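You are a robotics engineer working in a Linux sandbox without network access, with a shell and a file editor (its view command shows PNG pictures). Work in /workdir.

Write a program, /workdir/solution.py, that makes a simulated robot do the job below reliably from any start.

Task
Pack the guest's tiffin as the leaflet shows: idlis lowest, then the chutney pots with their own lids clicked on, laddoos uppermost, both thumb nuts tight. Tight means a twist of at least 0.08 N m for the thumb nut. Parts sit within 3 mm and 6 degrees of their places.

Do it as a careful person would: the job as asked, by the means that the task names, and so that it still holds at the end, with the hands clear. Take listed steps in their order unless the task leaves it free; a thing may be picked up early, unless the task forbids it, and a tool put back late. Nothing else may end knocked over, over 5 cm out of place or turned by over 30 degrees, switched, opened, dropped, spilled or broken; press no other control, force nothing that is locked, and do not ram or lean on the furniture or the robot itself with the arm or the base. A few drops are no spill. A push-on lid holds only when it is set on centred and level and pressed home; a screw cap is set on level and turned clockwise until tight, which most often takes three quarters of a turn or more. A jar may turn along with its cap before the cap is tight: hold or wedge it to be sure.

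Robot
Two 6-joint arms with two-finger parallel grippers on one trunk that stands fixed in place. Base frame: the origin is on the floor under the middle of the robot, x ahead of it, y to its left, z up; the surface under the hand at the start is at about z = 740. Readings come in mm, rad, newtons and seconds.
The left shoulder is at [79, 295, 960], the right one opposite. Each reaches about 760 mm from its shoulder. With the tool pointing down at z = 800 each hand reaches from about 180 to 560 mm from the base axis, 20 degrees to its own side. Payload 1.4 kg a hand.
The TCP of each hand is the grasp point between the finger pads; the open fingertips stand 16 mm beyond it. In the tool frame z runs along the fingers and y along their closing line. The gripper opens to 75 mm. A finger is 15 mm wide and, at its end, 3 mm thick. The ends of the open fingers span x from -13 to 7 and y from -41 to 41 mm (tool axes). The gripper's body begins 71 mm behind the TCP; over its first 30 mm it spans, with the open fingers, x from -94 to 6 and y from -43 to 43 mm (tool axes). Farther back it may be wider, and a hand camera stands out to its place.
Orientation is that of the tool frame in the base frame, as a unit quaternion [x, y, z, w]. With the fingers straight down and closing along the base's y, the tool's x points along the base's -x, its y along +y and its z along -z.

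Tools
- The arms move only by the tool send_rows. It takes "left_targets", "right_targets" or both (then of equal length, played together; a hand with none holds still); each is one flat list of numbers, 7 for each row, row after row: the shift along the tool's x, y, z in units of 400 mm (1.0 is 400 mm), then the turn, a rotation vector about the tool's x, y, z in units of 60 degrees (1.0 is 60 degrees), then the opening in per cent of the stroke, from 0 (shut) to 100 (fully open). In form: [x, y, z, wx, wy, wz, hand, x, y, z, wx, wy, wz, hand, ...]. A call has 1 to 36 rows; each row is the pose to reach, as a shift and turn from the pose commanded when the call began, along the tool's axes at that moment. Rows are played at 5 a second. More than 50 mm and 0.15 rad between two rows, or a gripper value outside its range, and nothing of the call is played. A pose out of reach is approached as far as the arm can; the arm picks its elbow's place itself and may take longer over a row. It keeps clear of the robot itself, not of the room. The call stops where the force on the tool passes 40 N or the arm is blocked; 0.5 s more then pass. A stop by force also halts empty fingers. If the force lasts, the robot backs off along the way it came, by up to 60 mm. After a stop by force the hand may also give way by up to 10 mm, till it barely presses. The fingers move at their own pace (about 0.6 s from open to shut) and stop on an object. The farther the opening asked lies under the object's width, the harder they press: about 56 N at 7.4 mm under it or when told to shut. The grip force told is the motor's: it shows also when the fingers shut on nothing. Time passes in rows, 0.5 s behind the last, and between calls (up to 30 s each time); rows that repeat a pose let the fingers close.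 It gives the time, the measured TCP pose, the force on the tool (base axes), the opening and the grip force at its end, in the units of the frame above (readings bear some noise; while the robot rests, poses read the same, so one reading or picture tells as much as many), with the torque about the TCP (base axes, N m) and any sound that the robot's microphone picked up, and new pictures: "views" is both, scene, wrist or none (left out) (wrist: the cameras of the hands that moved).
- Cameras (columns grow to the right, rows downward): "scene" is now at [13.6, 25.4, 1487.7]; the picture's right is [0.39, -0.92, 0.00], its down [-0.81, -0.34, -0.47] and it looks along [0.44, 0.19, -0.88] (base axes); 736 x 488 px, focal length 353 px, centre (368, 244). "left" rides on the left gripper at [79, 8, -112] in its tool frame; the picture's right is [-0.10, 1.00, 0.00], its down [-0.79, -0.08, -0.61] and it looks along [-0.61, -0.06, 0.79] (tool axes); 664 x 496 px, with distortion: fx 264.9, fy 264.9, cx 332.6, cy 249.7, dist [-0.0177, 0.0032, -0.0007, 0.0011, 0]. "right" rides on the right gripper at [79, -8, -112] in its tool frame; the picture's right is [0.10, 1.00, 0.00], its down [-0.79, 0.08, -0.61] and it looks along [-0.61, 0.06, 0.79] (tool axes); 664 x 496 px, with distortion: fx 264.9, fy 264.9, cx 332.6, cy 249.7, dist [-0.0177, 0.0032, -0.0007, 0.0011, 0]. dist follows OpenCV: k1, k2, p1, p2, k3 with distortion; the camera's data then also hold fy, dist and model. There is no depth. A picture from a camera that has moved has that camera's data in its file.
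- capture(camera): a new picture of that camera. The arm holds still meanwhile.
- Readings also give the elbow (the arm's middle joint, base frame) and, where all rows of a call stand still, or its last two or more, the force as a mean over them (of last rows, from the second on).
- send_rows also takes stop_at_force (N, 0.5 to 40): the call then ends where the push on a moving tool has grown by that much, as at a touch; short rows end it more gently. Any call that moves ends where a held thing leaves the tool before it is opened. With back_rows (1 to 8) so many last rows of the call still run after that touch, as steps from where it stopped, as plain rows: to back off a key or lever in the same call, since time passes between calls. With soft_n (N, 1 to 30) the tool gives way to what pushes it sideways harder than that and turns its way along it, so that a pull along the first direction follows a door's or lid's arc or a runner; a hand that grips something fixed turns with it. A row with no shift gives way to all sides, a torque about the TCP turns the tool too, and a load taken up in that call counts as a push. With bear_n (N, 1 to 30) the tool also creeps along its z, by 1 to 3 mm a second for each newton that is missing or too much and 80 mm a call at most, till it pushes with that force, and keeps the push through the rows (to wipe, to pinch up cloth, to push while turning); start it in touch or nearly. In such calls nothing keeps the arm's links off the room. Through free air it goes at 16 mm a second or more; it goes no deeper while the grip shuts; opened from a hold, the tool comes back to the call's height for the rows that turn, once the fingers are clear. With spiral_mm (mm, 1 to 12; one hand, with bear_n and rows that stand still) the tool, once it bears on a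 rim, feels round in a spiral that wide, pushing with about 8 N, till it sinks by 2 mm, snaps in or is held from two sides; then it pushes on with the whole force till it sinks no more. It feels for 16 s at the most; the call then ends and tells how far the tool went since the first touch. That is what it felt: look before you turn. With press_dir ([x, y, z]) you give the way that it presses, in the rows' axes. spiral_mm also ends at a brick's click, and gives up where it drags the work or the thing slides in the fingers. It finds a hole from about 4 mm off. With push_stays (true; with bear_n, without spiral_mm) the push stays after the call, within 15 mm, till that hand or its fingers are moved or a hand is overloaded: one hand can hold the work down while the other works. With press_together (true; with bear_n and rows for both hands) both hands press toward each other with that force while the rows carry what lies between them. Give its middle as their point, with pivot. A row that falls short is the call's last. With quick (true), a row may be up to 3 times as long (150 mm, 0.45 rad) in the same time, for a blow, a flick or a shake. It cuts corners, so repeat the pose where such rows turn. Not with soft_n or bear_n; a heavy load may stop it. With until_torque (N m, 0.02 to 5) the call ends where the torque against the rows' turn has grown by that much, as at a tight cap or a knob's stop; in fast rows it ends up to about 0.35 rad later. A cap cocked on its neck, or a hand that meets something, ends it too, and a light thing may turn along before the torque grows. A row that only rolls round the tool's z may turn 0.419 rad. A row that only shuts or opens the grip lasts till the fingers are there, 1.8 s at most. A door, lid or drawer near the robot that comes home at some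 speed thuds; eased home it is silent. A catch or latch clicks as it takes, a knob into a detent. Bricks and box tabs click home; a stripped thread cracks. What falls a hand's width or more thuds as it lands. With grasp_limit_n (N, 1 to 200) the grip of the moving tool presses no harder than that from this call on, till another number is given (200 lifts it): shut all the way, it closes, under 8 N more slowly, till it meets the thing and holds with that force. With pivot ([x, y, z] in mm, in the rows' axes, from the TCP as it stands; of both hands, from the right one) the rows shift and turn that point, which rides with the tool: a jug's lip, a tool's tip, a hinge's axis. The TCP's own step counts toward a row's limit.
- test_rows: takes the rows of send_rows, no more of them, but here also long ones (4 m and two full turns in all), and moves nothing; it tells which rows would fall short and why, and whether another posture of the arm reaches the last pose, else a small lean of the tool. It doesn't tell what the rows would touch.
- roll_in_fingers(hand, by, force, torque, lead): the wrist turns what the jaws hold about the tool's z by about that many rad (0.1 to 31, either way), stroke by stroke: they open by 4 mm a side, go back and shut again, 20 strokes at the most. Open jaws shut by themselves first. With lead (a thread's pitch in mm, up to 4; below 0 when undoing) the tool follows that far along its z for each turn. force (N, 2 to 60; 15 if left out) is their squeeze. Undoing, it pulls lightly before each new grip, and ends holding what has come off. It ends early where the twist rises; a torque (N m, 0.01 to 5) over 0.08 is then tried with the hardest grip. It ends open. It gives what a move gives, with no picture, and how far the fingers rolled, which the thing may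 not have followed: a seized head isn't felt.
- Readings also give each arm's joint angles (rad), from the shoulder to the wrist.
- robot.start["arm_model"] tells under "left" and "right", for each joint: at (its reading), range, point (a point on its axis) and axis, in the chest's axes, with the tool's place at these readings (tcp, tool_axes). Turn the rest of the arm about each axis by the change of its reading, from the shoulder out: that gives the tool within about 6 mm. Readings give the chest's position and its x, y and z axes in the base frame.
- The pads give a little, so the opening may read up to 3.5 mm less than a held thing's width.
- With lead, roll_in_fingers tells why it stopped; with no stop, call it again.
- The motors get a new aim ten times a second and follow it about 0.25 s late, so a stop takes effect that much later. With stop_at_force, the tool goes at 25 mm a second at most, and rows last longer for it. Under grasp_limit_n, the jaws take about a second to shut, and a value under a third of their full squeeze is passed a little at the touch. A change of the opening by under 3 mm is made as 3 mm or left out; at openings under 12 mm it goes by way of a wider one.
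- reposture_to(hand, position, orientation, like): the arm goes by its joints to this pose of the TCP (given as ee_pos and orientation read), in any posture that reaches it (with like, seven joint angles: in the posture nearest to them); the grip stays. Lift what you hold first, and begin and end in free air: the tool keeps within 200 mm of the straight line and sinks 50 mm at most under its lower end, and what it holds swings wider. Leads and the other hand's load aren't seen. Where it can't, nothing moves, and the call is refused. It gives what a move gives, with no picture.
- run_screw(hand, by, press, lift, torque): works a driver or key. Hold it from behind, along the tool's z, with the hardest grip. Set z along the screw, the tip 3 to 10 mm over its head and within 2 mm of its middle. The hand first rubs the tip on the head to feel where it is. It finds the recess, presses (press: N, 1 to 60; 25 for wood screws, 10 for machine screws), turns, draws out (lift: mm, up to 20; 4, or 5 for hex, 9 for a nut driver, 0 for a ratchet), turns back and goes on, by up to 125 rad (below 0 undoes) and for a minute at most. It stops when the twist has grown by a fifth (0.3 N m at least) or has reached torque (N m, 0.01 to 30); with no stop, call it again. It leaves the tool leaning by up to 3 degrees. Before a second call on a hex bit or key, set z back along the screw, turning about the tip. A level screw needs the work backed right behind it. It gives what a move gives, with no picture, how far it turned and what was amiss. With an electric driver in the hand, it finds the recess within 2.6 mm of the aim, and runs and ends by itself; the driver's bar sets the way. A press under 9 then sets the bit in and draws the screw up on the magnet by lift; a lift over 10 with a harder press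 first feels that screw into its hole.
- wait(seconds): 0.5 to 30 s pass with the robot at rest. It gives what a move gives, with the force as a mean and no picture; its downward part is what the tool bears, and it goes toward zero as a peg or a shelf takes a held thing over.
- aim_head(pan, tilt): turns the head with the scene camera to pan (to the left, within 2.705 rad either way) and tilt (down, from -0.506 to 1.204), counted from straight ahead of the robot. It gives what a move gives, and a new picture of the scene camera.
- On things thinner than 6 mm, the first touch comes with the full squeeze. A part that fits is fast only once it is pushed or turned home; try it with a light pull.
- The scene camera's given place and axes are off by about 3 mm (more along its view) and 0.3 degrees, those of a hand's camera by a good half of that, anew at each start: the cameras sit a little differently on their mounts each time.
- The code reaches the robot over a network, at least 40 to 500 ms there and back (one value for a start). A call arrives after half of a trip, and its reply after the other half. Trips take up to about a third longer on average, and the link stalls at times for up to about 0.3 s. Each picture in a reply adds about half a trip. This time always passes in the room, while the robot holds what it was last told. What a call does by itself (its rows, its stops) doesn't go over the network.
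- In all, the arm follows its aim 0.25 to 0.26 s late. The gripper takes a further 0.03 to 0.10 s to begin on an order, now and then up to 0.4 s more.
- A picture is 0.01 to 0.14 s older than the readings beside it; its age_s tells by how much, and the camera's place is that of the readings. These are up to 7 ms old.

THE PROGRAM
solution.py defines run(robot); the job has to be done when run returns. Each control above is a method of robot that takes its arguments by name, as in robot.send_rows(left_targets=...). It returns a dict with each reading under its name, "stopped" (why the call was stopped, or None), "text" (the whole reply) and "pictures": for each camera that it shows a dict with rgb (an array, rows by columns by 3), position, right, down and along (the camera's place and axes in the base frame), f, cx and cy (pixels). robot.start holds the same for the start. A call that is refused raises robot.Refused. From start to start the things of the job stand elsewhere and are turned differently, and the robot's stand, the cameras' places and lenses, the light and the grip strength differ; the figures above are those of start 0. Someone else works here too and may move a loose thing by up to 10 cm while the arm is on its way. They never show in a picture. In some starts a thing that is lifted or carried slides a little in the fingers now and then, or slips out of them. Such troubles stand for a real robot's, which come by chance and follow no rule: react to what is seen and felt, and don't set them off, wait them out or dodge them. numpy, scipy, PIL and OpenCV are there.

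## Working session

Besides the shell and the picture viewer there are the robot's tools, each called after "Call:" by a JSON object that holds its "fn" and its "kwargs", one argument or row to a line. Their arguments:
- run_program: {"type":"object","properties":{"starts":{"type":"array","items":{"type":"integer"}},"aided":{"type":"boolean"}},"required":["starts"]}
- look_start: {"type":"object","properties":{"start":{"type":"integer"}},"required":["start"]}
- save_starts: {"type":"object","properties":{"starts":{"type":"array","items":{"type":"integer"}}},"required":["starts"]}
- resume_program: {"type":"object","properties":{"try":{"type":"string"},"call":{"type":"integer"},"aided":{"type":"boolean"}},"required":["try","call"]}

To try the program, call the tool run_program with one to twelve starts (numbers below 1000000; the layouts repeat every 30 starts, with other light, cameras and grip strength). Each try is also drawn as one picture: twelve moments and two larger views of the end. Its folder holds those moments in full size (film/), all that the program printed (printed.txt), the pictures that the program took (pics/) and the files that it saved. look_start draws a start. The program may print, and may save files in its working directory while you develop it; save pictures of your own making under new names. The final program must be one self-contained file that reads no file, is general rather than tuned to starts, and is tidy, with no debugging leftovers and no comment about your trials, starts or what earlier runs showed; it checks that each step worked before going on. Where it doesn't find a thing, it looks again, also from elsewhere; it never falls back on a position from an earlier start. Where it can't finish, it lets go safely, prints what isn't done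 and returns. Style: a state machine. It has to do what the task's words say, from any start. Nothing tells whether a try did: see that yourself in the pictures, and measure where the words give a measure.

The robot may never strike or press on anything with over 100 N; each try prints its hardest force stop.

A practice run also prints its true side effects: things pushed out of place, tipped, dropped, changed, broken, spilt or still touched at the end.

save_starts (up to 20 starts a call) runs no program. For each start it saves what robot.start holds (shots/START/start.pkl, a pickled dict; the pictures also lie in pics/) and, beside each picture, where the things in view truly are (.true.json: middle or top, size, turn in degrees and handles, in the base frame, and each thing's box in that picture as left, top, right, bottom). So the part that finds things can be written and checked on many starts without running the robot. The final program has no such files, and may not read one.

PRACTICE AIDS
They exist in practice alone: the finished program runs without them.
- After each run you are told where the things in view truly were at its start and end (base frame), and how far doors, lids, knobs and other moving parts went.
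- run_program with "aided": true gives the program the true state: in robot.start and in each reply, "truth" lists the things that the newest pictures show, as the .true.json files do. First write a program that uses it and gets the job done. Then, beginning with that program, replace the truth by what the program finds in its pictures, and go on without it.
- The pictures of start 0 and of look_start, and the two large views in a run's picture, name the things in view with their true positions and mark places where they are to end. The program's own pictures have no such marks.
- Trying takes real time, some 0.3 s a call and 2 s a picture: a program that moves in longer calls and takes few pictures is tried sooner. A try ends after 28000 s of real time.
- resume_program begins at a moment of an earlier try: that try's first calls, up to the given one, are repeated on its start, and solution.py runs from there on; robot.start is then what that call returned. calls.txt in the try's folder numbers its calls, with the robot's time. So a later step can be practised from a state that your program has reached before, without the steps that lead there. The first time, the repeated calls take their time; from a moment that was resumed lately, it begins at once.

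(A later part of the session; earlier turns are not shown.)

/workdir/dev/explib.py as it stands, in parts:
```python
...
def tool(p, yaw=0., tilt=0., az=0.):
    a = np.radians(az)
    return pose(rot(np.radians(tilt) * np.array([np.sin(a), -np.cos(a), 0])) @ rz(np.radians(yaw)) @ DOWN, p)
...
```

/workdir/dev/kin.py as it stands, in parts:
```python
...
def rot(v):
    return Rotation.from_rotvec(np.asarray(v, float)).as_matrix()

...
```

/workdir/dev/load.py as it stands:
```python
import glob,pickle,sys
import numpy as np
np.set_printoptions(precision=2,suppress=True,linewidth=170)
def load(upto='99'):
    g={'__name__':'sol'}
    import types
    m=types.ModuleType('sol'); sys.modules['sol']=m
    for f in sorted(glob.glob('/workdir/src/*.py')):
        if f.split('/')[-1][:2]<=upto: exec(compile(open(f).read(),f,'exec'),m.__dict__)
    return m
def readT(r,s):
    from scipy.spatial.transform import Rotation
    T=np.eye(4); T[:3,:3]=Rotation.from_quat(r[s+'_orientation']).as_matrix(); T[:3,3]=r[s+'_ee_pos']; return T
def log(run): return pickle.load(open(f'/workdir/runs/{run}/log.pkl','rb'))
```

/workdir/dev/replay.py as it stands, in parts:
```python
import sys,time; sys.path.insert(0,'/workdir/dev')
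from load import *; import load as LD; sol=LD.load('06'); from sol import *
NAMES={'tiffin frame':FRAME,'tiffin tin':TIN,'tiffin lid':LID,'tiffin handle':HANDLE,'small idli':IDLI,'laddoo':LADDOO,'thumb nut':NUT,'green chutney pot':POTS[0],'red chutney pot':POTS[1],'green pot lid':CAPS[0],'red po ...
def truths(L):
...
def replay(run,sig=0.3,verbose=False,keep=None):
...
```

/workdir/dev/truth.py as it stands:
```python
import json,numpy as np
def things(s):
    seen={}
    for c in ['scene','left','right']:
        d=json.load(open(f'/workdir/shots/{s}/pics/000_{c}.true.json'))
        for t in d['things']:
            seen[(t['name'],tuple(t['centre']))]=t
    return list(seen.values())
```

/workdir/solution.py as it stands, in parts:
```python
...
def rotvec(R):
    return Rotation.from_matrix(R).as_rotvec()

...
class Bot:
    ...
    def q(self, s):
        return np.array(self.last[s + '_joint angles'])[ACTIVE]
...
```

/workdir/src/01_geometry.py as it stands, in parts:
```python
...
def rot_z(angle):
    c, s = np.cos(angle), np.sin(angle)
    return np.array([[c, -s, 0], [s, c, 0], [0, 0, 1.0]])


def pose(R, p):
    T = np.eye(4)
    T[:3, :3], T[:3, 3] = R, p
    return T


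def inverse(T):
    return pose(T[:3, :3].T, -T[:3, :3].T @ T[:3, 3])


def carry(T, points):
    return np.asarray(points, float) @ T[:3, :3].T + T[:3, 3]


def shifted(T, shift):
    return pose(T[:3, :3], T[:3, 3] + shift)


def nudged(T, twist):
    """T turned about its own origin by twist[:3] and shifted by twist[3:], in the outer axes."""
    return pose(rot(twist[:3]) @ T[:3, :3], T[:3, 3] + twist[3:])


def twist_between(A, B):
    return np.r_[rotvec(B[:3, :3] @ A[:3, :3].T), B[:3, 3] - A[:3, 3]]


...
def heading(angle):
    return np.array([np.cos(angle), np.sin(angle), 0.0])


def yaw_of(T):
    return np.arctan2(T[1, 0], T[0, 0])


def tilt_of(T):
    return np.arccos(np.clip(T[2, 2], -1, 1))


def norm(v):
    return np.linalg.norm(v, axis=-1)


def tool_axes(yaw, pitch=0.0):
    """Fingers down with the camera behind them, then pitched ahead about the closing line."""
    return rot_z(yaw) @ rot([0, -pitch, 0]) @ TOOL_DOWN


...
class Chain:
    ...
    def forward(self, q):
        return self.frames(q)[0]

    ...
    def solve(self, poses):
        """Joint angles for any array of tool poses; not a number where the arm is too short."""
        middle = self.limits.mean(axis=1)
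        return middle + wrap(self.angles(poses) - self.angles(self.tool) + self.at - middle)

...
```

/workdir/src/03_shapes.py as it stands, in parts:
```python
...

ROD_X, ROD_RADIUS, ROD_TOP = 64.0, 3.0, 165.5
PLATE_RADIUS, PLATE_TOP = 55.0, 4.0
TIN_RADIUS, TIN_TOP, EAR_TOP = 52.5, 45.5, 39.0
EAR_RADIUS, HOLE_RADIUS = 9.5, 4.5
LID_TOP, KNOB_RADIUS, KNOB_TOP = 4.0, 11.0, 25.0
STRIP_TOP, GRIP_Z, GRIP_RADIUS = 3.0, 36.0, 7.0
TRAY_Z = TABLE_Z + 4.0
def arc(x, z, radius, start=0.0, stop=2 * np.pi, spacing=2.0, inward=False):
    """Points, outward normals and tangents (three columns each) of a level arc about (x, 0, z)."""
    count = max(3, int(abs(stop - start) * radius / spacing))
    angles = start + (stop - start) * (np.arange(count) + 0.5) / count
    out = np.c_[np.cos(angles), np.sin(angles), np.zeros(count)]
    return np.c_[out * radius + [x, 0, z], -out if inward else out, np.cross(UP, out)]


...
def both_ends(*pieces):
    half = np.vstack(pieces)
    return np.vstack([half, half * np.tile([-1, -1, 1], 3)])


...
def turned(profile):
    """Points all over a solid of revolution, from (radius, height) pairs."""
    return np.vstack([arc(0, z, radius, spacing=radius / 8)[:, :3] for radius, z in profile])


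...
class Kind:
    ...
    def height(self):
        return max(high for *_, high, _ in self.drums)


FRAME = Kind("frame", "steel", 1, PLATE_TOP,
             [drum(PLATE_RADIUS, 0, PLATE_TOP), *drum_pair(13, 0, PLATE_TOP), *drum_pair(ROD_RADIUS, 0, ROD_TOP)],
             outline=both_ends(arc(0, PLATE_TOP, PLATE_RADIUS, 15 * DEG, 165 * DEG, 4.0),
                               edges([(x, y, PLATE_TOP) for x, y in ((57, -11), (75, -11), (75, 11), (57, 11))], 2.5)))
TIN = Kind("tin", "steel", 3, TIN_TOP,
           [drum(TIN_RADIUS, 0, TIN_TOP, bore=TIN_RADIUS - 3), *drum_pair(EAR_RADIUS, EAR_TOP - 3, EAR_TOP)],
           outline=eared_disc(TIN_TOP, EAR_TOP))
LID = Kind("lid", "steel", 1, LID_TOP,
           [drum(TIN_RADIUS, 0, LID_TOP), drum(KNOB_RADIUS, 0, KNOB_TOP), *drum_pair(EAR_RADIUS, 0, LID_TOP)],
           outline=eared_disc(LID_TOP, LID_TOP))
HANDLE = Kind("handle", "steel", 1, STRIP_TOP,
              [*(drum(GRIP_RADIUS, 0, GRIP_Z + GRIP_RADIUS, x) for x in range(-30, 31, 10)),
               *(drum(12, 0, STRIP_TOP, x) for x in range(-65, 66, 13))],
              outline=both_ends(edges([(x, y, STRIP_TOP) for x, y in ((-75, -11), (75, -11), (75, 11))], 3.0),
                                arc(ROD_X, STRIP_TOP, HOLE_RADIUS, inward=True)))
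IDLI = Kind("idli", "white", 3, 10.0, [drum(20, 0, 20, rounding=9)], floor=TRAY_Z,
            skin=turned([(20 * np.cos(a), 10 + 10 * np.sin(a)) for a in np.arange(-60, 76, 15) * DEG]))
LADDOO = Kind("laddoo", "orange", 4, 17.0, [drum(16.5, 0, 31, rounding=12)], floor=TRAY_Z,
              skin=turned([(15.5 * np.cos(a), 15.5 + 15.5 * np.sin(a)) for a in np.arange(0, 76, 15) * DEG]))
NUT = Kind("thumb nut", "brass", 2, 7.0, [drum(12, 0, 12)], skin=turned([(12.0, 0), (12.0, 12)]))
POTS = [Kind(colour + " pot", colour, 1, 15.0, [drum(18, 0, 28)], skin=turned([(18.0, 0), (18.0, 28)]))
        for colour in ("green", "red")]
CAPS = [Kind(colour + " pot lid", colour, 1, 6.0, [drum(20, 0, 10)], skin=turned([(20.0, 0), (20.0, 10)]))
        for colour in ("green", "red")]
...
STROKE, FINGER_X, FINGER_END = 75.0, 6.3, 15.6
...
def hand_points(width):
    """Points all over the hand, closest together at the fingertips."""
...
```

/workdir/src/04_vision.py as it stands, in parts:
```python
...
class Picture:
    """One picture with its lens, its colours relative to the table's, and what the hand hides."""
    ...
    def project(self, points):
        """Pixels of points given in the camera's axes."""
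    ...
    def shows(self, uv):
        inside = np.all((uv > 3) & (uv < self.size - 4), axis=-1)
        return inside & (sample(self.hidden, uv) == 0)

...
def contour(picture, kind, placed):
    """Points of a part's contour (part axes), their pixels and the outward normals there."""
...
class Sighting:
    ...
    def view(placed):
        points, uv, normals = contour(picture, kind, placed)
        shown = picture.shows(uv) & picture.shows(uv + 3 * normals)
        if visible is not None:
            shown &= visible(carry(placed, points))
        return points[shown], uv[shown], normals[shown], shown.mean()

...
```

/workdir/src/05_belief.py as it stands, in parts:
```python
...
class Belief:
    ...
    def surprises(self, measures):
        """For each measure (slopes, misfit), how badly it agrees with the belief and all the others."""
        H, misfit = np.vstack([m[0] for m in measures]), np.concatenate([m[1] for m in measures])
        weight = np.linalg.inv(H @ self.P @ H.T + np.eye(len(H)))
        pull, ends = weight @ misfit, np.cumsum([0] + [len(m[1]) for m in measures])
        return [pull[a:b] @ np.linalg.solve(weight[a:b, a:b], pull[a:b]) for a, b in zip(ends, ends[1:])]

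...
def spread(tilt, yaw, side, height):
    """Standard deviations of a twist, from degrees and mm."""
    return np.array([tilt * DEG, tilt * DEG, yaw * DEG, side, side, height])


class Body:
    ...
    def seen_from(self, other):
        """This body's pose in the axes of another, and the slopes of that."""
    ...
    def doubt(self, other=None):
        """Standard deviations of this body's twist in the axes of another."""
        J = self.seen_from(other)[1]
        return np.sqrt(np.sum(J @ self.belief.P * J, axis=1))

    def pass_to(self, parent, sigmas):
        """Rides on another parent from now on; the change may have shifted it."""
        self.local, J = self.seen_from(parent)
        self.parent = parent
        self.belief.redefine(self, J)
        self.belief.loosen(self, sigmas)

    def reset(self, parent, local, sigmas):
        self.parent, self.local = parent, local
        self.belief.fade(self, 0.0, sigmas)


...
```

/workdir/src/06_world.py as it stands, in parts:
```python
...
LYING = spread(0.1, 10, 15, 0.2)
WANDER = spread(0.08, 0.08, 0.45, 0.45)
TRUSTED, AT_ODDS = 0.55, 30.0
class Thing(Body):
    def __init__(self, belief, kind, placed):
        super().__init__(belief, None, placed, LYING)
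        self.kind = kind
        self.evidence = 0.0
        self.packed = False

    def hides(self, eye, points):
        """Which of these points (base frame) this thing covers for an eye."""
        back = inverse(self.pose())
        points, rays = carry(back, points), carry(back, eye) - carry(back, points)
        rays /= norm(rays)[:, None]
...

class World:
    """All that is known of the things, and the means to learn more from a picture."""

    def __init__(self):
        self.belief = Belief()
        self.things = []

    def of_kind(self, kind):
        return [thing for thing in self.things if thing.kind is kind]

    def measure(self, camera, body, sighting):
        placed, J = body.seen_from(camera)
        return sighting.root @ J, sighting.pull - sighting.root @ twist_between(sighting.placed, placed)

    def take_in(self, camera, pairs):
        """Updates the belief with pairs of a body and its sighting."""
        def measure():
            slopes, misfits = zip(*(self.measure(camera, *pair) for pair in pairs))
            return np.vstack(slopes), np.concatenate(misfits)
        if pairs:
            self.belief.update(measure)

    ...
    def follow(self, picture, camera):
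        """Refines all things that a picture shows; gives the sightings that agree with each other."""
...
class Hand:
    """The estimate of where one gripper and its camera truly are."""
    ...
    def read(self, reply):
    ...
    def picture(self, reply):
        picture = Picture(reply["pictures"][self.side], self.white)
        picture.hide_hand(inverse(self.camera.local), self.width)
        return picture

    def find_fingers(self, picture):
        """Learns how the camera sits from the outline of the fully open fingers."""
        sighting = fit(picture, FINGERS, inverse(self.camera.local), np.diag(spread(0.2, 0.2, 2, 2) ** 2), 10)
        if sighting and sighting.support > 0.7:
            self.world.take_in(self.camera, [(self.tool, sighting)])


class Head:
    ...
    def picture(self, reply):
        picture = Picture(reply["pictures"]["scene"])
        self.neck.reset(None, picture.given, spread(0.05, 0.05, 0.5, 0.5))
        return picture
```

```bash
cd /workdir; python3 - <<'E'
s=open('src/03_shapes.py').read()
def rep(a,b):
    global s
    assert a in s,a
    s=s.replace(a,b)
rep('64.0, 3.0, 165.5','64.1, 3.0, 165.5'); rep('55.0, 4.0\n','54.7, 4.7\n'); rep('52.5, 45.5, 39.0','52.3, 45.9, 37.5'); rep('9.5, 4.5\n','9.4, 4.1\n')
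rep('4.0, 11.0, 25.0','7.0, 11.0, 25.0'); rep('3.0, 36.0, 7.0','3.8, 36.0, 7.0')
rep('((57, -11), (75, -11), (75, 11), (57, 11))','((57, -11.3), (74.6, -11.3), (74.6, 11.3), (57, 11.3))')
rep('arc(ROD_X, STRIP_TOP, HOLE_RADIUS, inward=True)','arc(ROD_X, STRIP_TOP, 3.8, inward=True)')
rep('turned([(20 * np.cos(a), 10 + 10 * np.sin(a)) for a in np.arange(-60, 76, 15) * DEG])','turned([(5 + 15 * np.cos(a), 10 + 10 * np.sin(a)) for a in np.arange(-60, 76, 15) * DEG])')
rep('turned([(15.5 * np.cos(a), 15.5 + 15.5 * np.sin(a)) for a in np.arange(0, 76, 15) * DEG])','turned([(15.8 * np.cos(a), 15.2 + 15.8 * np.sin(a)) for a in np.arange(0, 76, 15) * DEG])')
rep('[(12.0, 0), (12.0, 12)]','[(11.3, 1.4), (11.5, 11.5)]'); rep('[(18.0, 0), (18.0, 28)]','[(17.2, 1.4), (18.0, 28)]')
open('src/03_shapes.py','w').write(s)
E
python3 dev/ba.py 009_start{0,2,14,21,28} | grep -v bias; python3 dev/replay.py 009_start2 | cut -c1-200
```

```text
frame r -0.11±0.04; frame tab x -0.15±0.07; frame tab y 0.14±0.05; frame tab z -0.47±0.19; frame z 0.25±0.19; handle hole r 0.00±3.00; handle hole x 0.00±3.00; handle hole z 0.00±3.00; handle x -0.08±0.08; handle y -0.08±0.03; handle z 0.21±0.19; idli r high -0.11±0.19; idli r low -0.28±0.17; idli z high 0.33±0.23; idli z low -0.71±0.23; laddoo r high 1.29±0.13; laddoo r low -0.21±0.03; laddoo z high -0.08±0.23; laddoo z low -1.20±0.19; lid ear r -0.05±0.09; lid ear x -0.12±0.16; lid ear z 0.59±0.30; lid hole r -0.19±0.07; lid hole x -0.18±0.13; lid hole z 0.59±0.31; lid rim r -0.07±0.07; lid rim z -0.02±0.29; pot r high 0.07±0.04; pot r low -0.11±0.06; pot z high 0.11±0.21; pot z low 0.39±0.23; thumb nut r high -0.08±0.06; thumb nut r low -0.24±0.07; thumb nut z high 0.04±0.22; thumb nut z low 0.05±0.23; tin ear r -0.01±0.03; tin ear x 0.08±0.06; tin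 ear z -0.28±0.19; tin hole r -0.04±0.03; tin hole x 0.03±0.05; tin hole z -0.23±0.20; tin rim r -0.12±0.03; tin rim z -0.05±0.19
frame 42 rms 0.35; tin 78 rms 0.43; lid 17 rms 0.26; handle 25 rms 0.38; idli 137 rms 0.27; laddoo 183 rms 0.32; thumb nut 35 rms 0.37; green pot 26 rms 0.46; red pot 29 rms 0.35; 
3 scene fra+1.00/1.0/5 tin+0.83/1.0/2 tin+0.82/1.0/2 tin+0.82/1.0/1 lid+0.82/1.0/5 han+0.84/1.0/1 idl+1.00/1.0/1 idl+1.00/1.0/6 idl+1.00/1.0/6 lad+1.00/1.0/2 lad+1.00/1.0/1 lad+1.00/1.0/2 lad+1.00/1.0
4 scene fra+1.00/1.0/2 tin+0.93/1.0/4 tin+0.93/1.0/1 tin+0.86/1.0/3 lid+0.84/1.0/1 han+0.88/1.0/1 idl+1.00/1.0/1 idl+1.00/1.0/1 idl+1.00/1.0/3 lad+1.00/1.0/1 lad+1.00/1.0/1 lad+1.00/1.0/1 lad+1.00/1.0
5 left fra+0.95/1.0/5 tin+0.97/0.7/2 tin+0.99/0.7/4 tin+0.99/0.9/2 lid+0.91/0.6/4 idl+1.00/0.5/2 gre-0.92/0.3/4
6 left lid+0.98/1.0/18
7 left fra+1.00/0.6/4 tin+0.98/1.0/3 tin+0.90/0.4/8 tin+1.00/1.0/4 lid+1.00/0.3/6
8 left fra+0.97/1.0/14 tin+0.99/1.0/15 lid+0.88/1.0/8 han-1.00/0.2/14 idl+1.00/1.0/19 idl+1.00/1.0/16 idl+1.00/1.0/13 lad+1.00/1.0/20 lad+0.98/1.0/29 lad+1.00/0.8/28
9 left fra+0.96/1.0/6 han+0.79/1.0/6 idl+1.00/0.3/3 idl+0.89/0.7/2 idl+0.95/0.8/2 lad+1.00/1.0/8 lad+1.00/1.0/4 lad+0.92/1.0/4 lad+0.97/0.6/4 gre+0.81/1.0/5
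10 left fra+0.87/0.3/14 idl+1.00/0.5/13 idl+1.00/0.8/18 idl+0.98/1.0/16
11 left fra+0.95/1.0/10 tin-1.00/0.2/3 han+0.89/0.5/8 idl+1.00/1.0/12 idl+0.96/1.0/14 lad+1.00/1.0/12 lad+1.00/1.0/14 lad+0.96/1.0/15 lad+0.98/1.0/24 red+0.83/1.0/28
13 left fra+0.93/0.9/22 tin+0.88/1.0/15 tin+0.97/0.7/14 tin+0.98/0.5/27
16 left tin+0.95/1.0/21 tin+0.93/0.4/15 lid+0.97/0.5/18
19 left lid+0.99/0.6/3
22 left fra+0.87/1.0/22 han+0.80/1.0/16 idl+1.00/0.4/5 lad+1.00/1.0/15 lad+1.00/0.8/15 gre+0.75/1.0/27 red+0.88/1.0/24 thu+0.98/1.0/21
25 right fra+0.84/0.5/14 idl+1.00/1.0/4 idl+1.00/1.0/3 idl+1.00/0.8/3 lad+1.00/1.0/9 lad+1.00/1.0/7 lad+1.00/1.0/5 lad+1.00/1.0/5 red+1.00/0.5/4
26 right fra+0.87/0.3/7 idl+1.00/1.0/9 idl+1.00/1.0/13 idl+1.00/1.0/9 lad+0.88/0.4/5
27 right fra-1.00/0.1/3 han+0.97/0.8/4 idl+1.00/0.6/10 idl+1.00/1.0/15 lad+1.00/1.0/10 lad+1.00/1.0/12 lad+1.00/1.0/12 lad+1.00/1.0/13 red+1.00/1.0/13
28 right fra+0.97/0.5/18 tin+1.00/0.5/18 tin+0.74/0.3/14 tin+0.87/1.0/12 lid+0.78/0.8/10 han+0.98/1.0/38 idl+1.00/1.0/36 idl+1.00/1.0/45 idl+1.00/1.0/48 lad+1.00/1.0/37 lad+1.00/1.0/39 lad+1.00/1.0/42
29 right fra+0.91/1.0/11 tin+0.78/0.8/20 lid+0.80/0.9/10 idl+1.00/0.3/6
30 right idl+1.00/1.0/5 idl+1.00/1.0/3 lad+1.00/0.9/2 lad+1.00/1.0/2 red+0.96/1.0/2
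32 right fra+0.84/0.8/9 tin+0.95/0.3/13 lid+0.67/0.9/12 han+1.00/0.3/3 idl+1.00/0.7/4 idl+1.00/1.0/12 lad+0.96/1.0/19 lad+0.96/1.0/16 lad+1.00/0.8/8 lad+1.00/1.0/10
7.3704915046691895
[-0.18 -0.23  0.86 -1.17  0.19  4.55  0.17 -0.87  0.48 -0.11  0.56  0.01  0.1 ]
[ 1.55 -0.93  1.49 -2.45  3.08 -1.07  0.07 -0.8   0.58  0.06  0.06  0.04  0.06]
```

```bash
cd /workdir; python3 - <<'E'
s=open('src/03_shapes.py').read()
def rep(a,b):
    global s
    assert a in s,a
    s=s.replace(a,b)
rep('turned([(15.8 * np.cos(a), 15.2 + 15.8 * np.sin(a)) for a in np.arange(0, 76, 15) * DEG])','turned([(15.8 * np.cos(a), 15.2 + 16 * np.sin(a)) for a in np.arange(-4, 76, 13) * DEG])')
rep('7.0, 11.0, 25.0','7.2, 11.0, 25.0'); rep('3.8, 36.0, 7.0','4.0, 36.0, 7.0')
rep('''        return max(high for *_, high, _ in self.drums)
''','''        return max(high for *_, high, _ in self.drums)

    @functools.cached_property
    def bulk(self):
        """Points all over the part."""
        return np.vstack([arc(x, z, radius, spacing=min(8.0, radius))[:, :3] for x, _, radius, low, high, _ in self.drums
                          for z in np.linspace(low, high, 2 + int((high - low) / 12))])
''')
open('src/03_shapes.py','w').write(s)
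s=open('src/06_world.py').read()
rep('WANDER = spread(0.08, 0.08, 0.45, 0.45)','WANDER = spread(0.14, 0.14, 0.6, 0.6)')
rep('''        self.packed = False
''','''        self.packed = False

    @property
    def held(self):
        return self.parent is not None and not isinstance(self.parent, Thing)
''')
rep('''        self.things = []
''','''        self.things = []
        self.room = Room()
''')
rep('''class World:''','''class Room:
    """The fixed things around the free part of the table."""

    def gaps(self, points):
        x, y, z = points.T
        return np.minimum.reduce([np.maximum(x - 150, z - 925), x - 90, 720 - y, 760 - x])


class World:''')
open('src/06_world.py','w').write(s)
E
cat > src/07_planning.py <<'E'
# ------------------------------------------------------------------ planning

LEEWAY = 0.05           # rad that joints keep from their limits
PITCHES = np.array([0, 8, 16, 24, 32, 39, 45]) * DEG
HOVER = 45.0            # way of the fingers from the last look to the grasp


@dataclass
class Grip:
    """How a kind of part is taken."""
    height: float       # of the pinch above the part's foot
    depth: float        # of the fingertips below the pinch
    width: float        # of the part between the fingers
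    gap: float          # how much wider the fingers come
    force: float
    give: float = 0.0   # how far it may be set down out of level and still settle


GRIPS = {FRAME: Grip(ROD_TOP - 16, 12, 6, 24, 50), TIN: Grip(TIN_TOP - 10, 12, 3, 20, 50),
         LID: Grip(KNOB_TOP - 8, 7, 2 * KNOB_RADIUS, 18, 50), HANDLE: Grip(GRIP_Z, 9, 2 * GRIP_RADIUS, 18, 50),
         IDLI: Grip(10.5, 4.5, 40, 12, 4, 17 * DEG), LADDOO: Grip(16, 4.5, 32, 12, 4, 9 * DEG),
         NUT: Grip(8, 5, 23, 14, 25), **{pot: Grip(21, 6, 36, 14, 14) for pot in POTS},
         **{cap: Grip(6.5, 4.5, 40, 14, 14) for cap in CAPS}}


def pinch_point(pitch, depth):
    """The point between the fingers that lies so far above their lowest corner."""
    middle = FINGER_X - 7.0 + 2.5 * pitch
    return np.array([middle, 0, FINGER_END - (depth - (FINGER_X - middle) * np.sin(pitch)) / np.cos(pitch)])


def grasps(kind):
    """Tool poses in a part's axes, by family; those of a family differ only by the part's symmetry."""
    grip = GRIPS[kind]
    if kind is TIN:
        holds = [((TIN_RADIUS - 2) * heading(a), a + side * 90 * DEG)
                 for a in np.arange(60, 121, 10) * DEG for side in (1, -1)]
    elif kind is FRAME:
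        holds = [(ROD_X * heading(0), yaw) for yaw in np.arange(0, 360, 20) * DEG]
    else:
        holds = [(np.zeros(3), yaw) for yaw in (np.arange(0, 180, 15) * DEG if kind is LID else [0.0])]
    families = []
    for (point, yaw), pitch in itertools.product(holds, PITCHES):
        R = tool_axes(yaw, pitch)
        families.append(symmetries(kind) @ pose(R, point + grip.height * UP - R @ pinch_point(pitch, grip.depth)))
    return np.array(families)


def symmetries(kind):
    return np.array([pose(rot_z(a), np.zeros(3)) for a in np.arange(0, 360, 180 if kind.skin is None else 10) * DEG])


def pitch_of(tool):
    return np.arccos(np.clip(-tool[..., 2, 2], -1, 1))


def backed_off(tool, way):
    return shifted(tool, -way * tool[:3, 2])


class Clutter:
    """All that a hand has to stay clear of."""

    FAR = 25.0

    def __init__(self, world, without=()):
        self.room = world.room
        drums = []
        for thing in world.things:
            if thing not in without and not thing.held:
                for x, bore, radius, low, high, rounding in thing.kind.drums:
                    foot = carry(thing.pose(), [x, 0, 0])
                    drums.append([*foot[:2], bore, radius, foot[2] + low, foot[2] + high, rounding])
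        self.drums = np.array(drums).reshape(-1, 7)

    def add(self, kind, placed):
        for x, bore, radius, low, high, rounding in kind.drums:
            foot = carry(placed, [x, 0, 0])
            self.drums = np.vstack([self.drums, [*foot[:2], bore, radius, foot[2] + low, foot[2] + high, rounding]])

    def gap(self, points, table=TABLE_Z):
        """The least distance from these points to anything."""
        least = min(self.FAR, points[:, 2].min() - table, self.room.gaps(points).min())
        points = points[points[:, 2] < self.drums[:, 5].max(initial=0) + self.FAR]
        if not len(points):
            return least
        low, high = points.min(axis=0) - self.FAR, points.max(axis=0) + self.FAR
        reach = self.drums[:, 3:4]
        near = np.all((self.drums[:, :2] + reach > low[:2]) & (self.drums[:, :2] - reach < high[:2]), axis=1)
        for x, y, bore, radius, foot, top, rounding in self.drums[near & (self.drums[:, 5] > low[2])]:
            px, py, pz = points[points[:, 2] < top + least].T
            if len(px):
                r = np.hypot(px - x, py - y)
                side = np.maximum(r - radius, bore - r) + rounding
                up = np.maximum(pz - top, foot - pz) + rounding
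                outside = np.hypot(np.maximum(side, 0), np.maximum(up, 0))
                least = min(least, (outside + np.minimum(np.maximum(side, up), 0)).min() - rounding)
        return least

    def gap_along(self, poses, points, table=TABLE_Z, enough=-np.inf):
        least = self.FAR
        for T in poses:
            least = min(least, self.gap(carry(T, points), table))
            if least < enough:
                break
        return least


def straight(start, end, spacing):
    twist = twist_between(start, end)
    count = int(max(norm(twist[3:]), 100 * norm(twist[:3])) / spacing) + 1
    return np.array([nudged(start, twist * k / count) for k in range(count + 1)])


def strain(hand, poses):
    """The cost of working near the arm's limits at these poses; endless beyond them."""
    leeway = hand.chain.leeway(hand.chain.solve(poses) - hand.linkage.errors[:6]).min(axis=0)
    return np.where(leeway > LEEWAY, 3 * np.clip(1 - leeway / 0.25, 0, 1) ** 2, np.inf)


def crowding(gap):
    """The cost of passing something at this distance."""
    return np.inf if gap < -1.5 else 12 * np.exp(-gap / 2.5)


def cheapest(costs, extra):
    """The least of costs[i] + extra(i) with its index; extra is dear to work out and never negative."""
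    best = (np.inf, None)
    for i in np.argsort(costs):
        if costs[i] >= best[0] - 0.2:
            break
        best = min(best, (costs[i] + extra(i), i), key=lambda pair: pair[0])
    return best


def best_pick(hand, clutter, kind, tools):
    """Of these tool poses, the best to come in to and to lift a part from: cost and index."""
    hovers = tools.copy()
    hovers[:, :3, 3] += 10 * UP - HOVER * tools[:, :3, 2]
    points = hand_points(GRIPS[kind].width + GRIPS[kind].gap)
    return cheapest(strain(hand, np.array([tools, hovers])), lambda i: crowding(
        clutter.gap_along(straight(tools[i], hovers[i], 12), points, TABLE_Z - 8, -1.5)))


def best_place(hand, clutter, kind, tools, rise, extra=0.0):
    """Of these tool poses, the best to come straight down to from `rise` above: cost and index."""
    tops = tools.copy()
    tops[:, 2, 3] += rise
    points = hand_points(GRIPS[kind].width + 5)
    return cheapest(strain(hand, np.array([tools, tops])) + extra, lambda i: crowding(
        clutter.gap_along(straight(tools[i], tops[i], 10), points, TABLE_Z - 8, -1.5)))


def rise_over(clutter, place):
    """How far over its place a part must be to be clear of all around it."""
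    near = norm(clutter.drums[:, :2] - place[:2, 3]) - clutter.drums[:, 3] < 100
    return max(clutter.drums[near, 5].max(initial=TABLE_Z) + 14 - place[2, 3], 30.0)


def leanings(kind):
    """Turns about the closing line by which a part may be set down out of level."""
    give = GRIPS[kind].give
    return np.unique(np.clip(np.array([0, 8.5, 17, -8.5, -17]) * DEG, -give, give))


def leaned(tools, lean, pinch):
    """Tool poses turned about the closing line through a point (tool axes)."""
    R = rot([0, -lean, 0])
    return tools @ pose(R, pinch - R @ pinch)


def plan_place(hand, clutter, kind, place, in_hand):
    """Cost and the part's pose for setting it down at `place` as it sits in the hand."""
    level = place @ symmetries(kind) @ inverse(in_hand)
    pinch = carry(in_hand, GRIPS[kind].height * UP)
    tools = np.concatenate([leaned(level, lean, pinch) for lean in leanings(kind)])
    extra = np.repeat(np.abs(leanings(kind)) / (5 * DEG), len(level))
    cost, index = best_place(hand, clutter, kind, tools, rise_over(clutter, place), extra)
    return cost, None if index is None else tools[index] @ in_hand


def plan_transfer(hand, world, thing, place):
    """Cost and grasp (tool pose in the thing's axes) for bringing a thing to a place."""
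    kind, before, after = thing.kind, Clutter(world), Clutter(world, without=[thing])
    families, chosen = grasps(kind), {}

    def both_ends_cost(i):
        cost, index = best_pick(hand, before, kind, thing.pose() @ families[i])
        if index is None:
            return np.inf
        chosen[i] = families[i][index]
        return cost + plan_place(hand, after, kind, place, inverse(chosen[i]))[0]

    cost, best = cheapest(pitch_of(families[:, 0]) / (20 * DEG), both_ends_cost)
    return cost, chosen.get(best) if np.isfinite(cost) else None


def lifted(hand, T, height):
    """T raised to a height, and drawn toward the shoulder as far as the arm's reach demands."""
    inward = np.r_[hand.chain.base[:2] - T[:2, 3], 0]
    poses = np.array([shifted(T, max(height - T[2, 3], 0) * UP + share * inward) for share in np.arange(0, 0.6, 0.02)])
    reached = np.isfinite(strain(hand, poses[None]))
    return poses[np.argmax(reached)] if reached.any() else None


def swing(hand, start, end, spacing=12.0):
    """The tool's way between two poses when all joints turn evenly."""
    first, last = hand.chain.solve(np.array([start, end]))
    count = int(max(norm(end[:3, 3] - start[:3, 3]), 150 * np.abs(last - first).max()) / spacing) + 1
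    return np.array([start] + [hand.chain.forward(first + (last - first) * k / count) for k in range(1, count)] + [end])


def plan_route(hand, clutter, start, goal, points):
    """Legs from start to goal, as low as they are clear; None if there is no way."""
    ends = min(clutter.gap(carry(T, points)) for T in (start, goal))
    best, best_gap = None, min(ends, 3.0) - 2.0
    for height in (0, 830, 870, 910, 950, 985, 1020, 1060):
        stops = [start, lifted(hand, start, height), lifted(hand, goal, height), goal]
        if any(stop is None for stop in stops) or np.isnan(hand.chain.solve(np.array(stops))).any():
            continue
        legs = [straight(*stops[:2], 12.0), swing(hand, *stops[1:3]), straight(*stops[2:], 12.0)]
        gap = min(clutter.gap_along(legs[1], points, enough=best_gap) - 8,
                  *(clutter.gap_along(leg[1:-1], points) + max(0, 10 - ends) for leg in legs[::2]))
        if gap > best_gap:
            best, best_gap = legs, gap
        if gap >= 9:
            break
    return best


E
cat > dev/simplan.py <<'E'
import sys,time; sys.path.insert(0,'/workdir/dev')
from load import *; import load as LD; sol=LD.load('07'); from sol import *
from truth import things
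NAMES={'tiffin frame':FRAME,'tiffin tin':TIN,'tiffin lid':LID,'tiffin handle':HANDLE,'small idli':IDLI,'laddoo':LADDOO,'thumb nut':NUT,'green chutney pot':POTS[0],'red chutney pot':POTS[1],'green pot lid':CAPS[0],'red pot lid':CAPS[1]}
st=pickle.load(open('shots/0/start.pkl','rb'))
def at(x,y,z,yaw=0): return pose(rot_z(yaw),[x,y,z])
for fx,fy in ((330,0),(400,0),(280,60)):
  for yaw in range(0,180,30):
    w=World(); H={s:Hand(w,st,s) for s in SIDES}; F=at(fx,fy,740,yaw*DEG)
    def put(k,T): w.things.append(Thing(w.belief,k,T))
    put(FRAME,F); out=[]; t0=time.time()
    def test(side,k,local):
        cl=Clutter(w); r=[plan_place(H[side],cl,k,F@local,inverse(f[0]))[0] for f in grasps(k)]
        r=np.array(r).reshape(-1,len(PITCHES)).min(0)
        out.append(''.join('.' if not np.isfinite(c) else str(min(9,int(c))) for c in r)); put(k,F@local)
    test('left',TIN,at(0,0,5))
    for a in (90,210,330): test('right',IDLI,at(*26*heading(a*DEG)[:2],8))
    test('left',TIN,at(0,0,48))
    for k,y in zip(POTS,(23,-23)): test('right',k,at(0,y,51))
    for k,y in zip(CAPS,(23,-23)): test('right',k,at(0,y,72))
    test('left',TIN,at(0,0,91))
    for a in (45,135,225,315): test('right',LADDOO,at(*26.5*heading(a*DEG)[:2],94))
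    test('left',LID,at(0,0,134)); test('left',HANDLE,at(0,0,150))
    print(fx,fy,yaw,' '.join(out),'%.0fs'%(time.time()-t0))
E
python3 dev/simplan.py
```

```text
330 0 0 0000000 9974211 7999999 7899999 0000000 5971000 0125999 5931111 1123799 0000000 9993200 9898779 9899999 9999999 0000000 1000000 13s
330 0 30 0000000 4564211 7999999 9999999 0000000 0171000 0125422 1231111 1122222 0000000 9993200 9899999 9899999 9999999 0000000 0000000 13s
330 0 60 0000000 4567656 7999999 9999999 0000000 0123221 0141000 1121211 1221111 0000000 3593200 9899999 9899887 9999999 0000000 0000000 13s
330 0 90 0000000 4569999 7999999 9999999 0000000 0125999 3871000 1123999 3631111 0000000 1343200 9899999 9895442 9999999 0000000 1000000 12s
330 0 120 1000000 4569999 7899999 9999999 0000000 0125999 9971000 2123799 9931111 0000000 2349657 9899999 9995442 9999999 0000000 .000000 13s
330 0 150 0000000 4569999 9999999 7999999 0000000 0125999 9971000 2123799 9931111 0000000 2349999 9899887 9995442 9999999 0000000 .000000 13s
400 0 0 5000000 9974211 9999999 8999999 0000000 ..71000 9125999 4931111 3123799 0000000 9993200 9999999 9899999 9999999 0000000 ..00000 13s
400 0 30 0000000 4674211 9999999 9999999 0000000 2982100 3237421 2441111 2223222 0000000 9993200 9899999 9899999 9999999 0000000 ..10000 11s
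400 0 60 0000000 6999999 9999999 9999999 0000000 5236999 2971000 3223339 2931111 0000000 2493200 9899999 9899887 .999999 0000000 ...1111 11s
400 0 90 1000000 9999999 9999999 9999999 0000000 9125999 ..71000 3123799 ..31111 0000000 4595310 9899999 9995442 .999999 0000000 ..00000 11s
400 0 120 .000000 9999999 8999999 9999999 .000000 9125999 ..71000 9123799 9.31111 .000000 5459999 9899999 9995442 .999999 0000000 ..00000 11s
400 0 150 .000000 9999999 9999999 8999999 .000000 9125999 ..71000 9123799 9.31111 .000000 7349999 9899887 .995442 9999999 0000000 ..00000 8s
280 60 0 0018214 9974211 8999999 7999999 0001014 9971000 1125999 9931111 2123799 0000014 9993200 9997569 9899999 9999999 0000000 000000. 8s
280 60 30 0000000 5774211 8999999 9999999 0000000 1471000 1125999 2331111 2123799 0000000 9993200 9899999 9899999 9999999 0000000 000000. 10s
280 60 60 0000000 4566434 8999999 9999999 0000000 0372100 0132699 1331111 1222899 0000000 4993200 9899999 9899999 9999999 0000000 0000000 12s
280 60 90 0000000 4579999 7999999 9999999 0000000 1999999 1471999 2965999 2331999 0000000 2353200 9899999 9899979 9999999 0000000 0000000 10s
280 60 120 0000000 4679999 7999999 9999999 0000000 1399999 9971101 2289999 9931111 0000000 2346532 9899999 9998889 9999999 0000000 0000000 10s
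280 60 150 0001000 4679999 9999999 9999999 0000000 1125999 9971000 2123799 9931111 0000000 2349999 9899999 9995442 9999999 0000000 000000. 10s
```

```bash
cd /workdir; cat > src/08_arm.py <<'E'
# ------------------------------------------------------------------ moving

class Setback(Exception):
    """A step did not go as planned."""


class Arm(Hand):
    """Moves one hand to true poses, and keeps the estimate up to date while it does."""

    MOST_ROWS = 36

    def __init__(self, robot, world, side):
        super().__init__(world, robot.start, side)
        self.robot, self.reply = robot, robot.start
        self.command = self.chain.tool
        self.opening = STROKE
        self.load = None
        self.parked = False

    def pose(self):
        return self.tool.pose()

    def take(self, reply):
        self.reply = reply
        self.read(reply)
        if reply["stopped"] or "out of reach" in reply["text"]:
            self.command = self.linkage.reading
        return reply

    def play(self, commands, openings=None, **options):
        """Sends commanded poses as rows, up to the first stop."""
        self.parked = False
        openings = [self.opening] * len(commands) if openings is None else openings
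        for first in range(0, len(commands), self.MOST_ROWS):
            rows, origin = [], inverse(self.command)
            for command, opening in list(zip(commands, openings))[first:first + self.MOST_ROWS]:
                step = origin @ command
                rows += [*step[:3, 3] / 400, *rotvec(step[:3, :3]) / (60 * DEG), 100 * opening / STROKE]
                self.command, self.opening = command, opening
            reply = self.take(self.robot.send_rows(**{self.side + "_targets": [float(v) for v in rows]}, **options))
            if reply["stopped"]:
                break
        return self.reply

    def reading_for(self, true):
        return self.linkage.reading_for(true @ inverse(self.tool.local))

    def travel(self, legs, stride=28.0, lead=0.0, **options):
        """Follows legs of true poses, easing in and out of each; `lead` keeps that share of the present lag."""
        ahead = twist_between(self.linkage.reading, self.command)
        commands = []
        for leg in legs:
            steps = np.array([twist_between(a, b) for a, b in itertools.pairwise(leg)])
            way = np.r_[0, np.cumsum(np.maximum(norm(steps[:, 3:]), 300 * norm(steps[:, :3])))]
            if way[-1] < 0.5:
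                continue
            count = int(way[-1] / stride + 2.5)
            speeds = np.minimum(np.minimum(np.arange(count), np.arange(count)[::-1]) + 1, 3)
            for station in np.interp(np.cumsum(speeds) / speeds.sum() * way[-1], way, np.arange(len(leg))):
                index = min(int(station), len(leg) - 2)
                true = nudged(leg[index], steps[index] * (station - index))
                commands.append(nudged(self.reading_for(true), lead * ahead))
        return self.play(commands + commands[-1:], **options) if commands else self.reply

    def slide(self, goal, stride=6.0, **options):
        """Goes straight and slowly to a pose nearby."""
        return self.travel([straight(self.pose(), goal, 10.0)], stride, lead=0.7, **options)

    def miss(self, goal, marks):
        """How far points on the tool lie from where they would at the goal, sideways counting most."""
        return norm((carry(self.pose(), marks) - carry(goal, marks)) * [1, 1, 0.5]).max()

    def settle(self, goal, marks, tolerance=0.5, tries=5):
        """Works off the lag of the soft joints."""
        for _ in range(tries):
            if self.miss(goal, marks) < tolerance:
                break
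            twist = 0.7 * twist_between(self.pose(), goal)
            twist *= min(1.0, 6.0 / max(norm(twist[3:]), 100 * norm(twist[:3])))
            self.play([nudged(self.command, twist * share) for share in (0.5, 1.0, 1.0)])
        return self.miss(goal, marks)

    def points(self):
        """Points all over the hand and what it holds."""
        points = hand_points(round(max(self.width, self.opening)))
        return points if self.load is None else np.vstack([points, carry(self.load.local, self.load.kind.bulk)])

    def go(self, goal):
        """Goes to a pose by a way that is clear of everything."""
        legs = plan_route(self, Clutter(self.world), self.pose(), goal, self.points())
        if legs is None:
            raise Setback("no clear way for the %s hand" % self.side)
        if self.travel(legs)["stopped"]:
            raise Setback("the %s hand was stopped: %s" % (self.side, self.reply["stopped"]))

    def set_fingers(self, opening, force=200, rows=2):
        return self.play([self.command] * rows, [float(np.clip(opening, 0, STROKE))] * rows, grasp_limit_n=force)

    def look(self):
        return self.picture(self.take(self.robot.capture(camera=self.side)))

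    def park(self):
        """Goes high up, out of the other arm's way and the head's view."""
        if not self.parked:
            self.go(pose(tool_axes(0, 80 * DEG), self.chain.base * [1, 1, 0] + [330, 0, 1270]))
            self.parked = True


E
cat > dev/harness.py <<'E'
# ---- dev harness: logging, overlays, saved states
import pickle, copyreg, glob, os, time, traceback
np.set_printoptions(precision=2, suppress=True, linewidth=170)
NAMES={'tiffin frame':FRAME,'tiffin tin':TIN,'tiffin lid':LID,'tiffin handle':HANDLE,'small idli':IDLI,'laddoo':LADDOO,'thumb nut':NUT,'green chutney pot':POTS[0],'red chutney pot':POTS[1],'green pot lid':CAPS[0],'red pot lid':CAPS[1]}
class Logged:
    def __init__(self, robot):
        self._r=robot; self.start=robot.start; self.Refused=robot.Refused; self.log=[('start',{},robot.start)]; self.n=0; self.truth=robot.start.get('truth',[])
    def __getattr__(self, name):
        f=getattr(self._r,name)
        def call(**kw):
            self.n+=1
            r=f(**kw); self.log.append((name,kw,r))
            if r.get('pictures') and 'truth' in r: self.truth=r['truth']
            if r.get('stopped'): print('   #%d STOP'%self.n,r['stopped'])
            for line in r['text'].split('\n'):
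                if 'sound' in line or 'heard' in line or 'out of reach' in line: print('   #%d'%self.n,line)
            return r
        return call
    def save(self):
        for n,k,r in self.log:
            for p in r.get('pictures',{}).values():
                if isinstance(p['rgb'],np.ndarray): p['rgb']=cv2.imencode('.png',p['rgb'])[1].tobytes()
        pickle.dump(self.log,open('log.pkl','wb'))
def overlay(p,cam,things,name,found={},scale=2):
    im=cv2.resize(np.clip(p.rgb*130/np.percentile(p.rgb,70),0,255).astype(np.uint8),None,fx=scale,fy=scale,interpolation=cv2.INTER_CUBIC)
    for t in things:
        Z=t.seen_from(cam)[0]
        if Z[2,3]<40: continue
        P,uv,n=contour(p,t.kind,Z); uv=uv[p.shows(uv)]
        if t.kind is FRAME: uv=np.vstack([uv,p.project(carry(Z,both_ends(arc(ROD_X,ROD_TOP,2.2,spacing=1.5))[:,:3]))])
        for a in uv: cv2.circle(im,tuple(((a+.5)*scale*16).astype(int)-8),10,(255,255,0) if t in found else (255,0,0),-1,cv2.LINE_AA,4)
    cv2.imwrite(name,im[:,:,::-1],[cv2.IMWRITE_JPEG_QUALITY,90])
def show(T):
    return '%s yaw %.1f tilt %.1f'%(np.round(T[:3,3],1),yaw_of(T)/DEG,tilt_of(T)/DEG)
class _P(pickle.Pickler):
    def persistent_id(self,o):
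        if isinstance(o,Kind): return ('kind',o.name)
        if isinstance(o,Logged): return ('robot',)
        if isinstance(o,type) and globals().get(o.__name__) is o and o.__module__==World.__module__: return ('class',o.__name__)
def save_state(robot,state,tag):
    with open('state_%04d_%s.pkl'%(robot.n,tag),'wb') as f: _P(f).dump(state)
def load_state(robot,path):
    class U(pickle.Unpickler):
        def persistent_load(self,k):
            return robot if k[0]=='robot' else globals()[k[1]] if k[0]=='class' else {q.name:q for q in KINDS}[k[1]]
    robot.n=int(os.path.basename(path).split('_')[1])
    return U(open(path,'rb')).load()
E
cat > dev/x1.py <<'E'
class X:
    def __init__(s, robot):
        s.robot=robot; s.w=World(); s.arms={k:Arm(robot,s.w,k) for k in SIDES}; s.head=Head(s.w)
    def add_truth(s):
        for t in s.robot.truth:
            k=NAMES.get(t['name'])
            if k and not any(norm(o.pose()[:2,3]-t['centre'][:2])<25 for o in s.w.of_kind(k)):
                if len(s.w.of_kind(k))<k.count:
                    th=Thing(s.w.belief,k,pose(rot_z(t['yaw']*DEG),[*t['centre'][:2],k.floor])); th.reset(None,th.local,spread(.1,2,2,.2)); s.w.things.append(th)
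    def look(s,a,tag='',add=False):
        p=a.look()
        if add: s.add_truth()
        if a.camera.doubt()[:3].max()>0.5*DEG:
            for th in sorted(s.w.things,key=lambda t:-t.kind.radius):
                Z,J=th.seen_from(a.camera); f=fit(p,th.kind,Z,J@s.w.belief.P@J.T+np.diag(spread(.3,.3,1,1)**2),44)
                if f and f.support>0.7 and f.seen>0.6 and s.w.belief.surprises([s.w.measure(a.camera,th,f)])[0]<25:
                    s.w.take_in(a.camera,[(th,f)]); break
        f=s.w.follow(p,a.camera); overlay(p,a.camera,s.w.things,'o_%04d_%s.jpg'%(s.robot.n,tag),f)
        print('#%d look %s'%(s.robot.n,tag),len(f),'local',np.r_[rotvec(a.tool.local[:3,:3])/DEG,a.tool.local[:3,3]], 'load: '+(('%.2f/%.2f'%(f[a.load].support,f[a.load].seen) if a.load in f else 'unseen') if a.load else '-'))
        return f
    def survey(s):
        s.add_truth()
        for k,a in s.arms.items():
            a.find_fingers(Picture(s.robot.start['pictures'][k])); a.park()
        for pan,tilt in ((0.55,0.95),(-0.15,1.0)):
            p=s.head.picture(s.robot.aim_head(pan=pan,tilt=tilt)); s.add_truth(); f=s.w.follow(p,s.head.camera); overlay(p,s.head.camera,s.w.things,'o_%04d_head.jpg'%s.robot.n,f)
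        for k in ('right','left'):
            a=s.arms[k]
            S=[(400,330,0,12),(380,440,25,16),(330,300,75,8),(330,250,-80,8),(400,60,-35,24)] if k=='left' else [(400,-200,10,12),(340,-260,-70,8),(330,-200,95,8),(400,-20,35,24),(300,-80,20,0)]
            for x,y,yaw,pitch in S:
                a.go(pose(tool_axes(yaw*DEG,pitch*DEG),[x,y,960])); s.look(a,'survey',True)
            a.park()
    def use(s,k):
        for o,a in s.arms.items():
            if o!=k: a.park()
        return s.arms[k]
    def cmp(s,th):
        c=carry(th.pose(),[0,0,th.kind.height/2])
        T=[t for t in s.robot.truth if NAMES.get(t['name']) is th.kind]
        if T:
            t=min(T,key=lambda t:norm(c-t['centre'])); print('      truth',t['name'],t['centre'],t['yaw'],t['tilt'],t['foot_top_z'],' est',c,show(th.pose()))
    def pick(s,a,th,g):
        grip=GRIPS[th.kind]; marks=np.array([[0,20,10],[0,-20,10.]])
        a.set_fingers(grip.width+grip.gap,rows=1)
        a.go(shifted(backed_off(th.pose()@g,HOVER),10*UP)); f=s.look(a,'hover'); s.cmp(th)
        if th not in f: print('   not seen')
        a.slide(backed_off(th.pose()@g,18+grip.depth),10); s.look(a,'near')
        print('   settle',a.settle(backed_off(th.pose()@g,18+grip.depth),marks,1.0))
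        a.slide(th.pose()@g); print('   miss',a.miss(th.pose()@g,marks),a.settle(th.pose()@g,marks,0.7))
        r=a.set_fingers(0,grip.force,3); print('   grip',a.width,r[a.side+'_grip_force'],'miss',a.miss(th.pose()@g,marks))
        th.pass_to(a.tool,spread(1.5,1.5,0.8,0.6)); a.load=th; before=th.local
        pinch=carry(inverse(g),(th.kind is TIN or th.kind is FRAME)*g[:3,3]*[1,1,0]+grip.height*UP)
        th.reset(a.tool,shifted(th.local,[0,-carry(th.local,carry(g,pinch))[1],0]),spread(2,2,1.2,1.2))
        a.slide(shifted(a.pose(),12*UP)); a.slide(shifted(backed_off(th.pose()@inverse(th.local),HOVER-12),0*UP),12)
        s.look(a,'lifted'); t=twist_between(before,th.local); print('   in hand change',t[:3]/DEG,t[3:],'width',a.width); s.cmp(th)
    def put(s,a,th,target,parent=None):
        """target(): world pose"""
        cl=Clutter(s.w); cost,P=plan_place(a,cl,th.kind,target(),th.local); rel=inverse(target())@P; rise=rise_over(cl,target())
        goal=lambda h: shifted(target()@rel@inverse(th.local),h*UP)
        marks=carry(th.local,[[th.kind.radius*.85,0,th.kind.face],[-th.kind.radius*.85,0,th.kind.face]])
        print('   place cost',cost,'rise',rise)
        a.go(goal(rise)); s.look(a,'above'); s.cmp(th)
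        return goal,marks
    def release(s,a,th,parent,extra=10):
        a.set_fingers(GRIPS[th.kind].width+extra,rows=2); th.pass_to(parent,spread(1.5,1.5,1.5,2)); a.load=None
    def move_frame(s,spot):
        fr=s.w.of_kind(FRAME)[0]
        plans={k:plan_transfer(a,s.w,fr,spot) for k,a in s.arms.items()}; k=min(plans,key=lambda k:plans[k][0]); print('frame plans',{k:v[0] for k,v in plans.items()})
        a=s.use(k); s.pick(a,fr,plans[k][1]); goal,marks=s.put(a,fr,lambda:spot)
        a.slide(goal(6),10); a.settle(goal(6),marks,1.5); a.slide(goal(0)); s.release(a,fr,None,20)
        T=fr.pose(); fr.reset(None,pose(rot_z(yaw_of(T)),[*T[:2,3],TABLE_Z]),spread(.1,3,3,.2))
        a.slide(backed_off(a.pose(),50),12); s.look(a,'frame'); s.cmp(fr)
    def thread(s,th,z,hole_z):
        fr=s.w.of_kind(FRAME)[0]; target=lambda: fr.pose()@pose(np.eye(3),[0,0,z])
        t0=time.time(); plans={k:plan_transfer(a,s.w,th,target()) for k,a in s.arms.items()}; k=min(plans,key=lambda k:plans[k][0]); print(th.kind.name,'plans',{k:v[0] for k,v in plans.items()},'%.1fs'%(time.time()-t0),'pitch',pitch_of(plans[k][1])/DEG)
        a=s.use(k); s.pick(a,th,plans[k][1]); goal,marks=s.put(a,th,target); entry=ROD_TOP-z-hole_z
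        a.slide(goal(entry+7),10); s.look(a,'entry'); print('   settle',a.settle(goal(entry+5),marks,0.6)); s.look(a,'entry2'); s.cmp(th); s.cmp(fr)
        print('   settle',a.settle(goal(entry+3),marks,0.5))
        for h in (entry-3,entry-12):
            r=a.slide(goal(h),3); print('   down',twist_between(goal(h),a.pose())[3:],r[a.side+'_ft_force']); b=th.local; s.look(a,'in'); t=twist_between(b,th.local); print('   in hand change',t[:3]/DEG,t[3:]); s.cmp(th)
        for h in (4,0,-3):
            if h>entry-12: continue
            r=a.slide(goal(h),10 if h>0 else 3); print('   down',h,twist_between(goal(h),a.pose())[3:],r[a.side+'_ft_force'])
        s.look(a,'down'); s.cmp(th)
        s.release(a,th,fr); a.slide(shifted(a.pose(),40*UP),10); s.look(a,'released'); s.cmp(th); s.cmp(fr); print('   on frame',show(th.local))
        a.slide(shifted(a.pose(),(935-a.pose()[2,3])*UP),15); s.look(a,'top'); print('   on frame',show(th.local))
        th.packed=True
def free_spot(w):
    fr=w.of_kind(FRAME)[0]; cl=Clutter(w,without=[fr]); best=None
    food=np.array([t.pose()[:2,3] for t in w.things if t.kind in (IDLI,LADDOO)])
    for x in range(290,460,10):
        for y in range(-80,200,10):
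            if norm(food-[x,y]).min()<125: continue
            for yaw in (90,60,120):
                T=pose(rot_z(yaw*DEG),[x,y,TABLE_Z]); c=max(np.hypot(x-60,abs(y)+300),430)
                if best and c>=best[0]: continue
                if cl.gap(carry(T,FRAME.bulk),0)>15: best=(c,T)
    return best[1]
def run(robot):
    robot=Logged(robot)
    try:
        s=X(robot); s.survey(); save_state(robot,s,'surveyed')
        T=free_spot(s.w); print('spot',show(T)); s.move_frame(T); save_state(robot,s,'frame')
        for th,z in zip(s.w.of_kind(TIN),(5,49,93)):
            s.thread(th,z,EAR_TOP-3); save_state(robot,s,'tin')
    except Exception:
        traceback.print_exc(); print(traceback.format_exc())
    finally:
        robot.save()
E
cat > dev/mk.sh <<'E'
#!/bin/bash
# mk.sh extra...: solution.py = src modules 01..08 + harness + extra
cd /workdir; cat src/0[1-8]*.py dev/harness.py "$@" > solution.py; python3 -m py_compile solution.py
E
chmod +x dev/mk.sh; dev/mk.sh dev/x1.py
python3 - <<'E'
s=open('/workdir/dev/load.py').read()
s=s[:s.index('def log(run)')]+'''def log(run):
    import cv2
    L=pickle.load(open(f'/workdir/runs/{run}/log.pkl','rb'))
    for n,k,r in L:
        for p in r.get('pictures',{}).values():
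            if isinstance(p['rgb'],bytes): p['rgb']=cv2.imdecode(np.frombuffer(p['rgb'],np.uint8),1)
    return L
'''
open('/workdir/dev/load.py','w').write(s)
E
```

```text
(no output)
```

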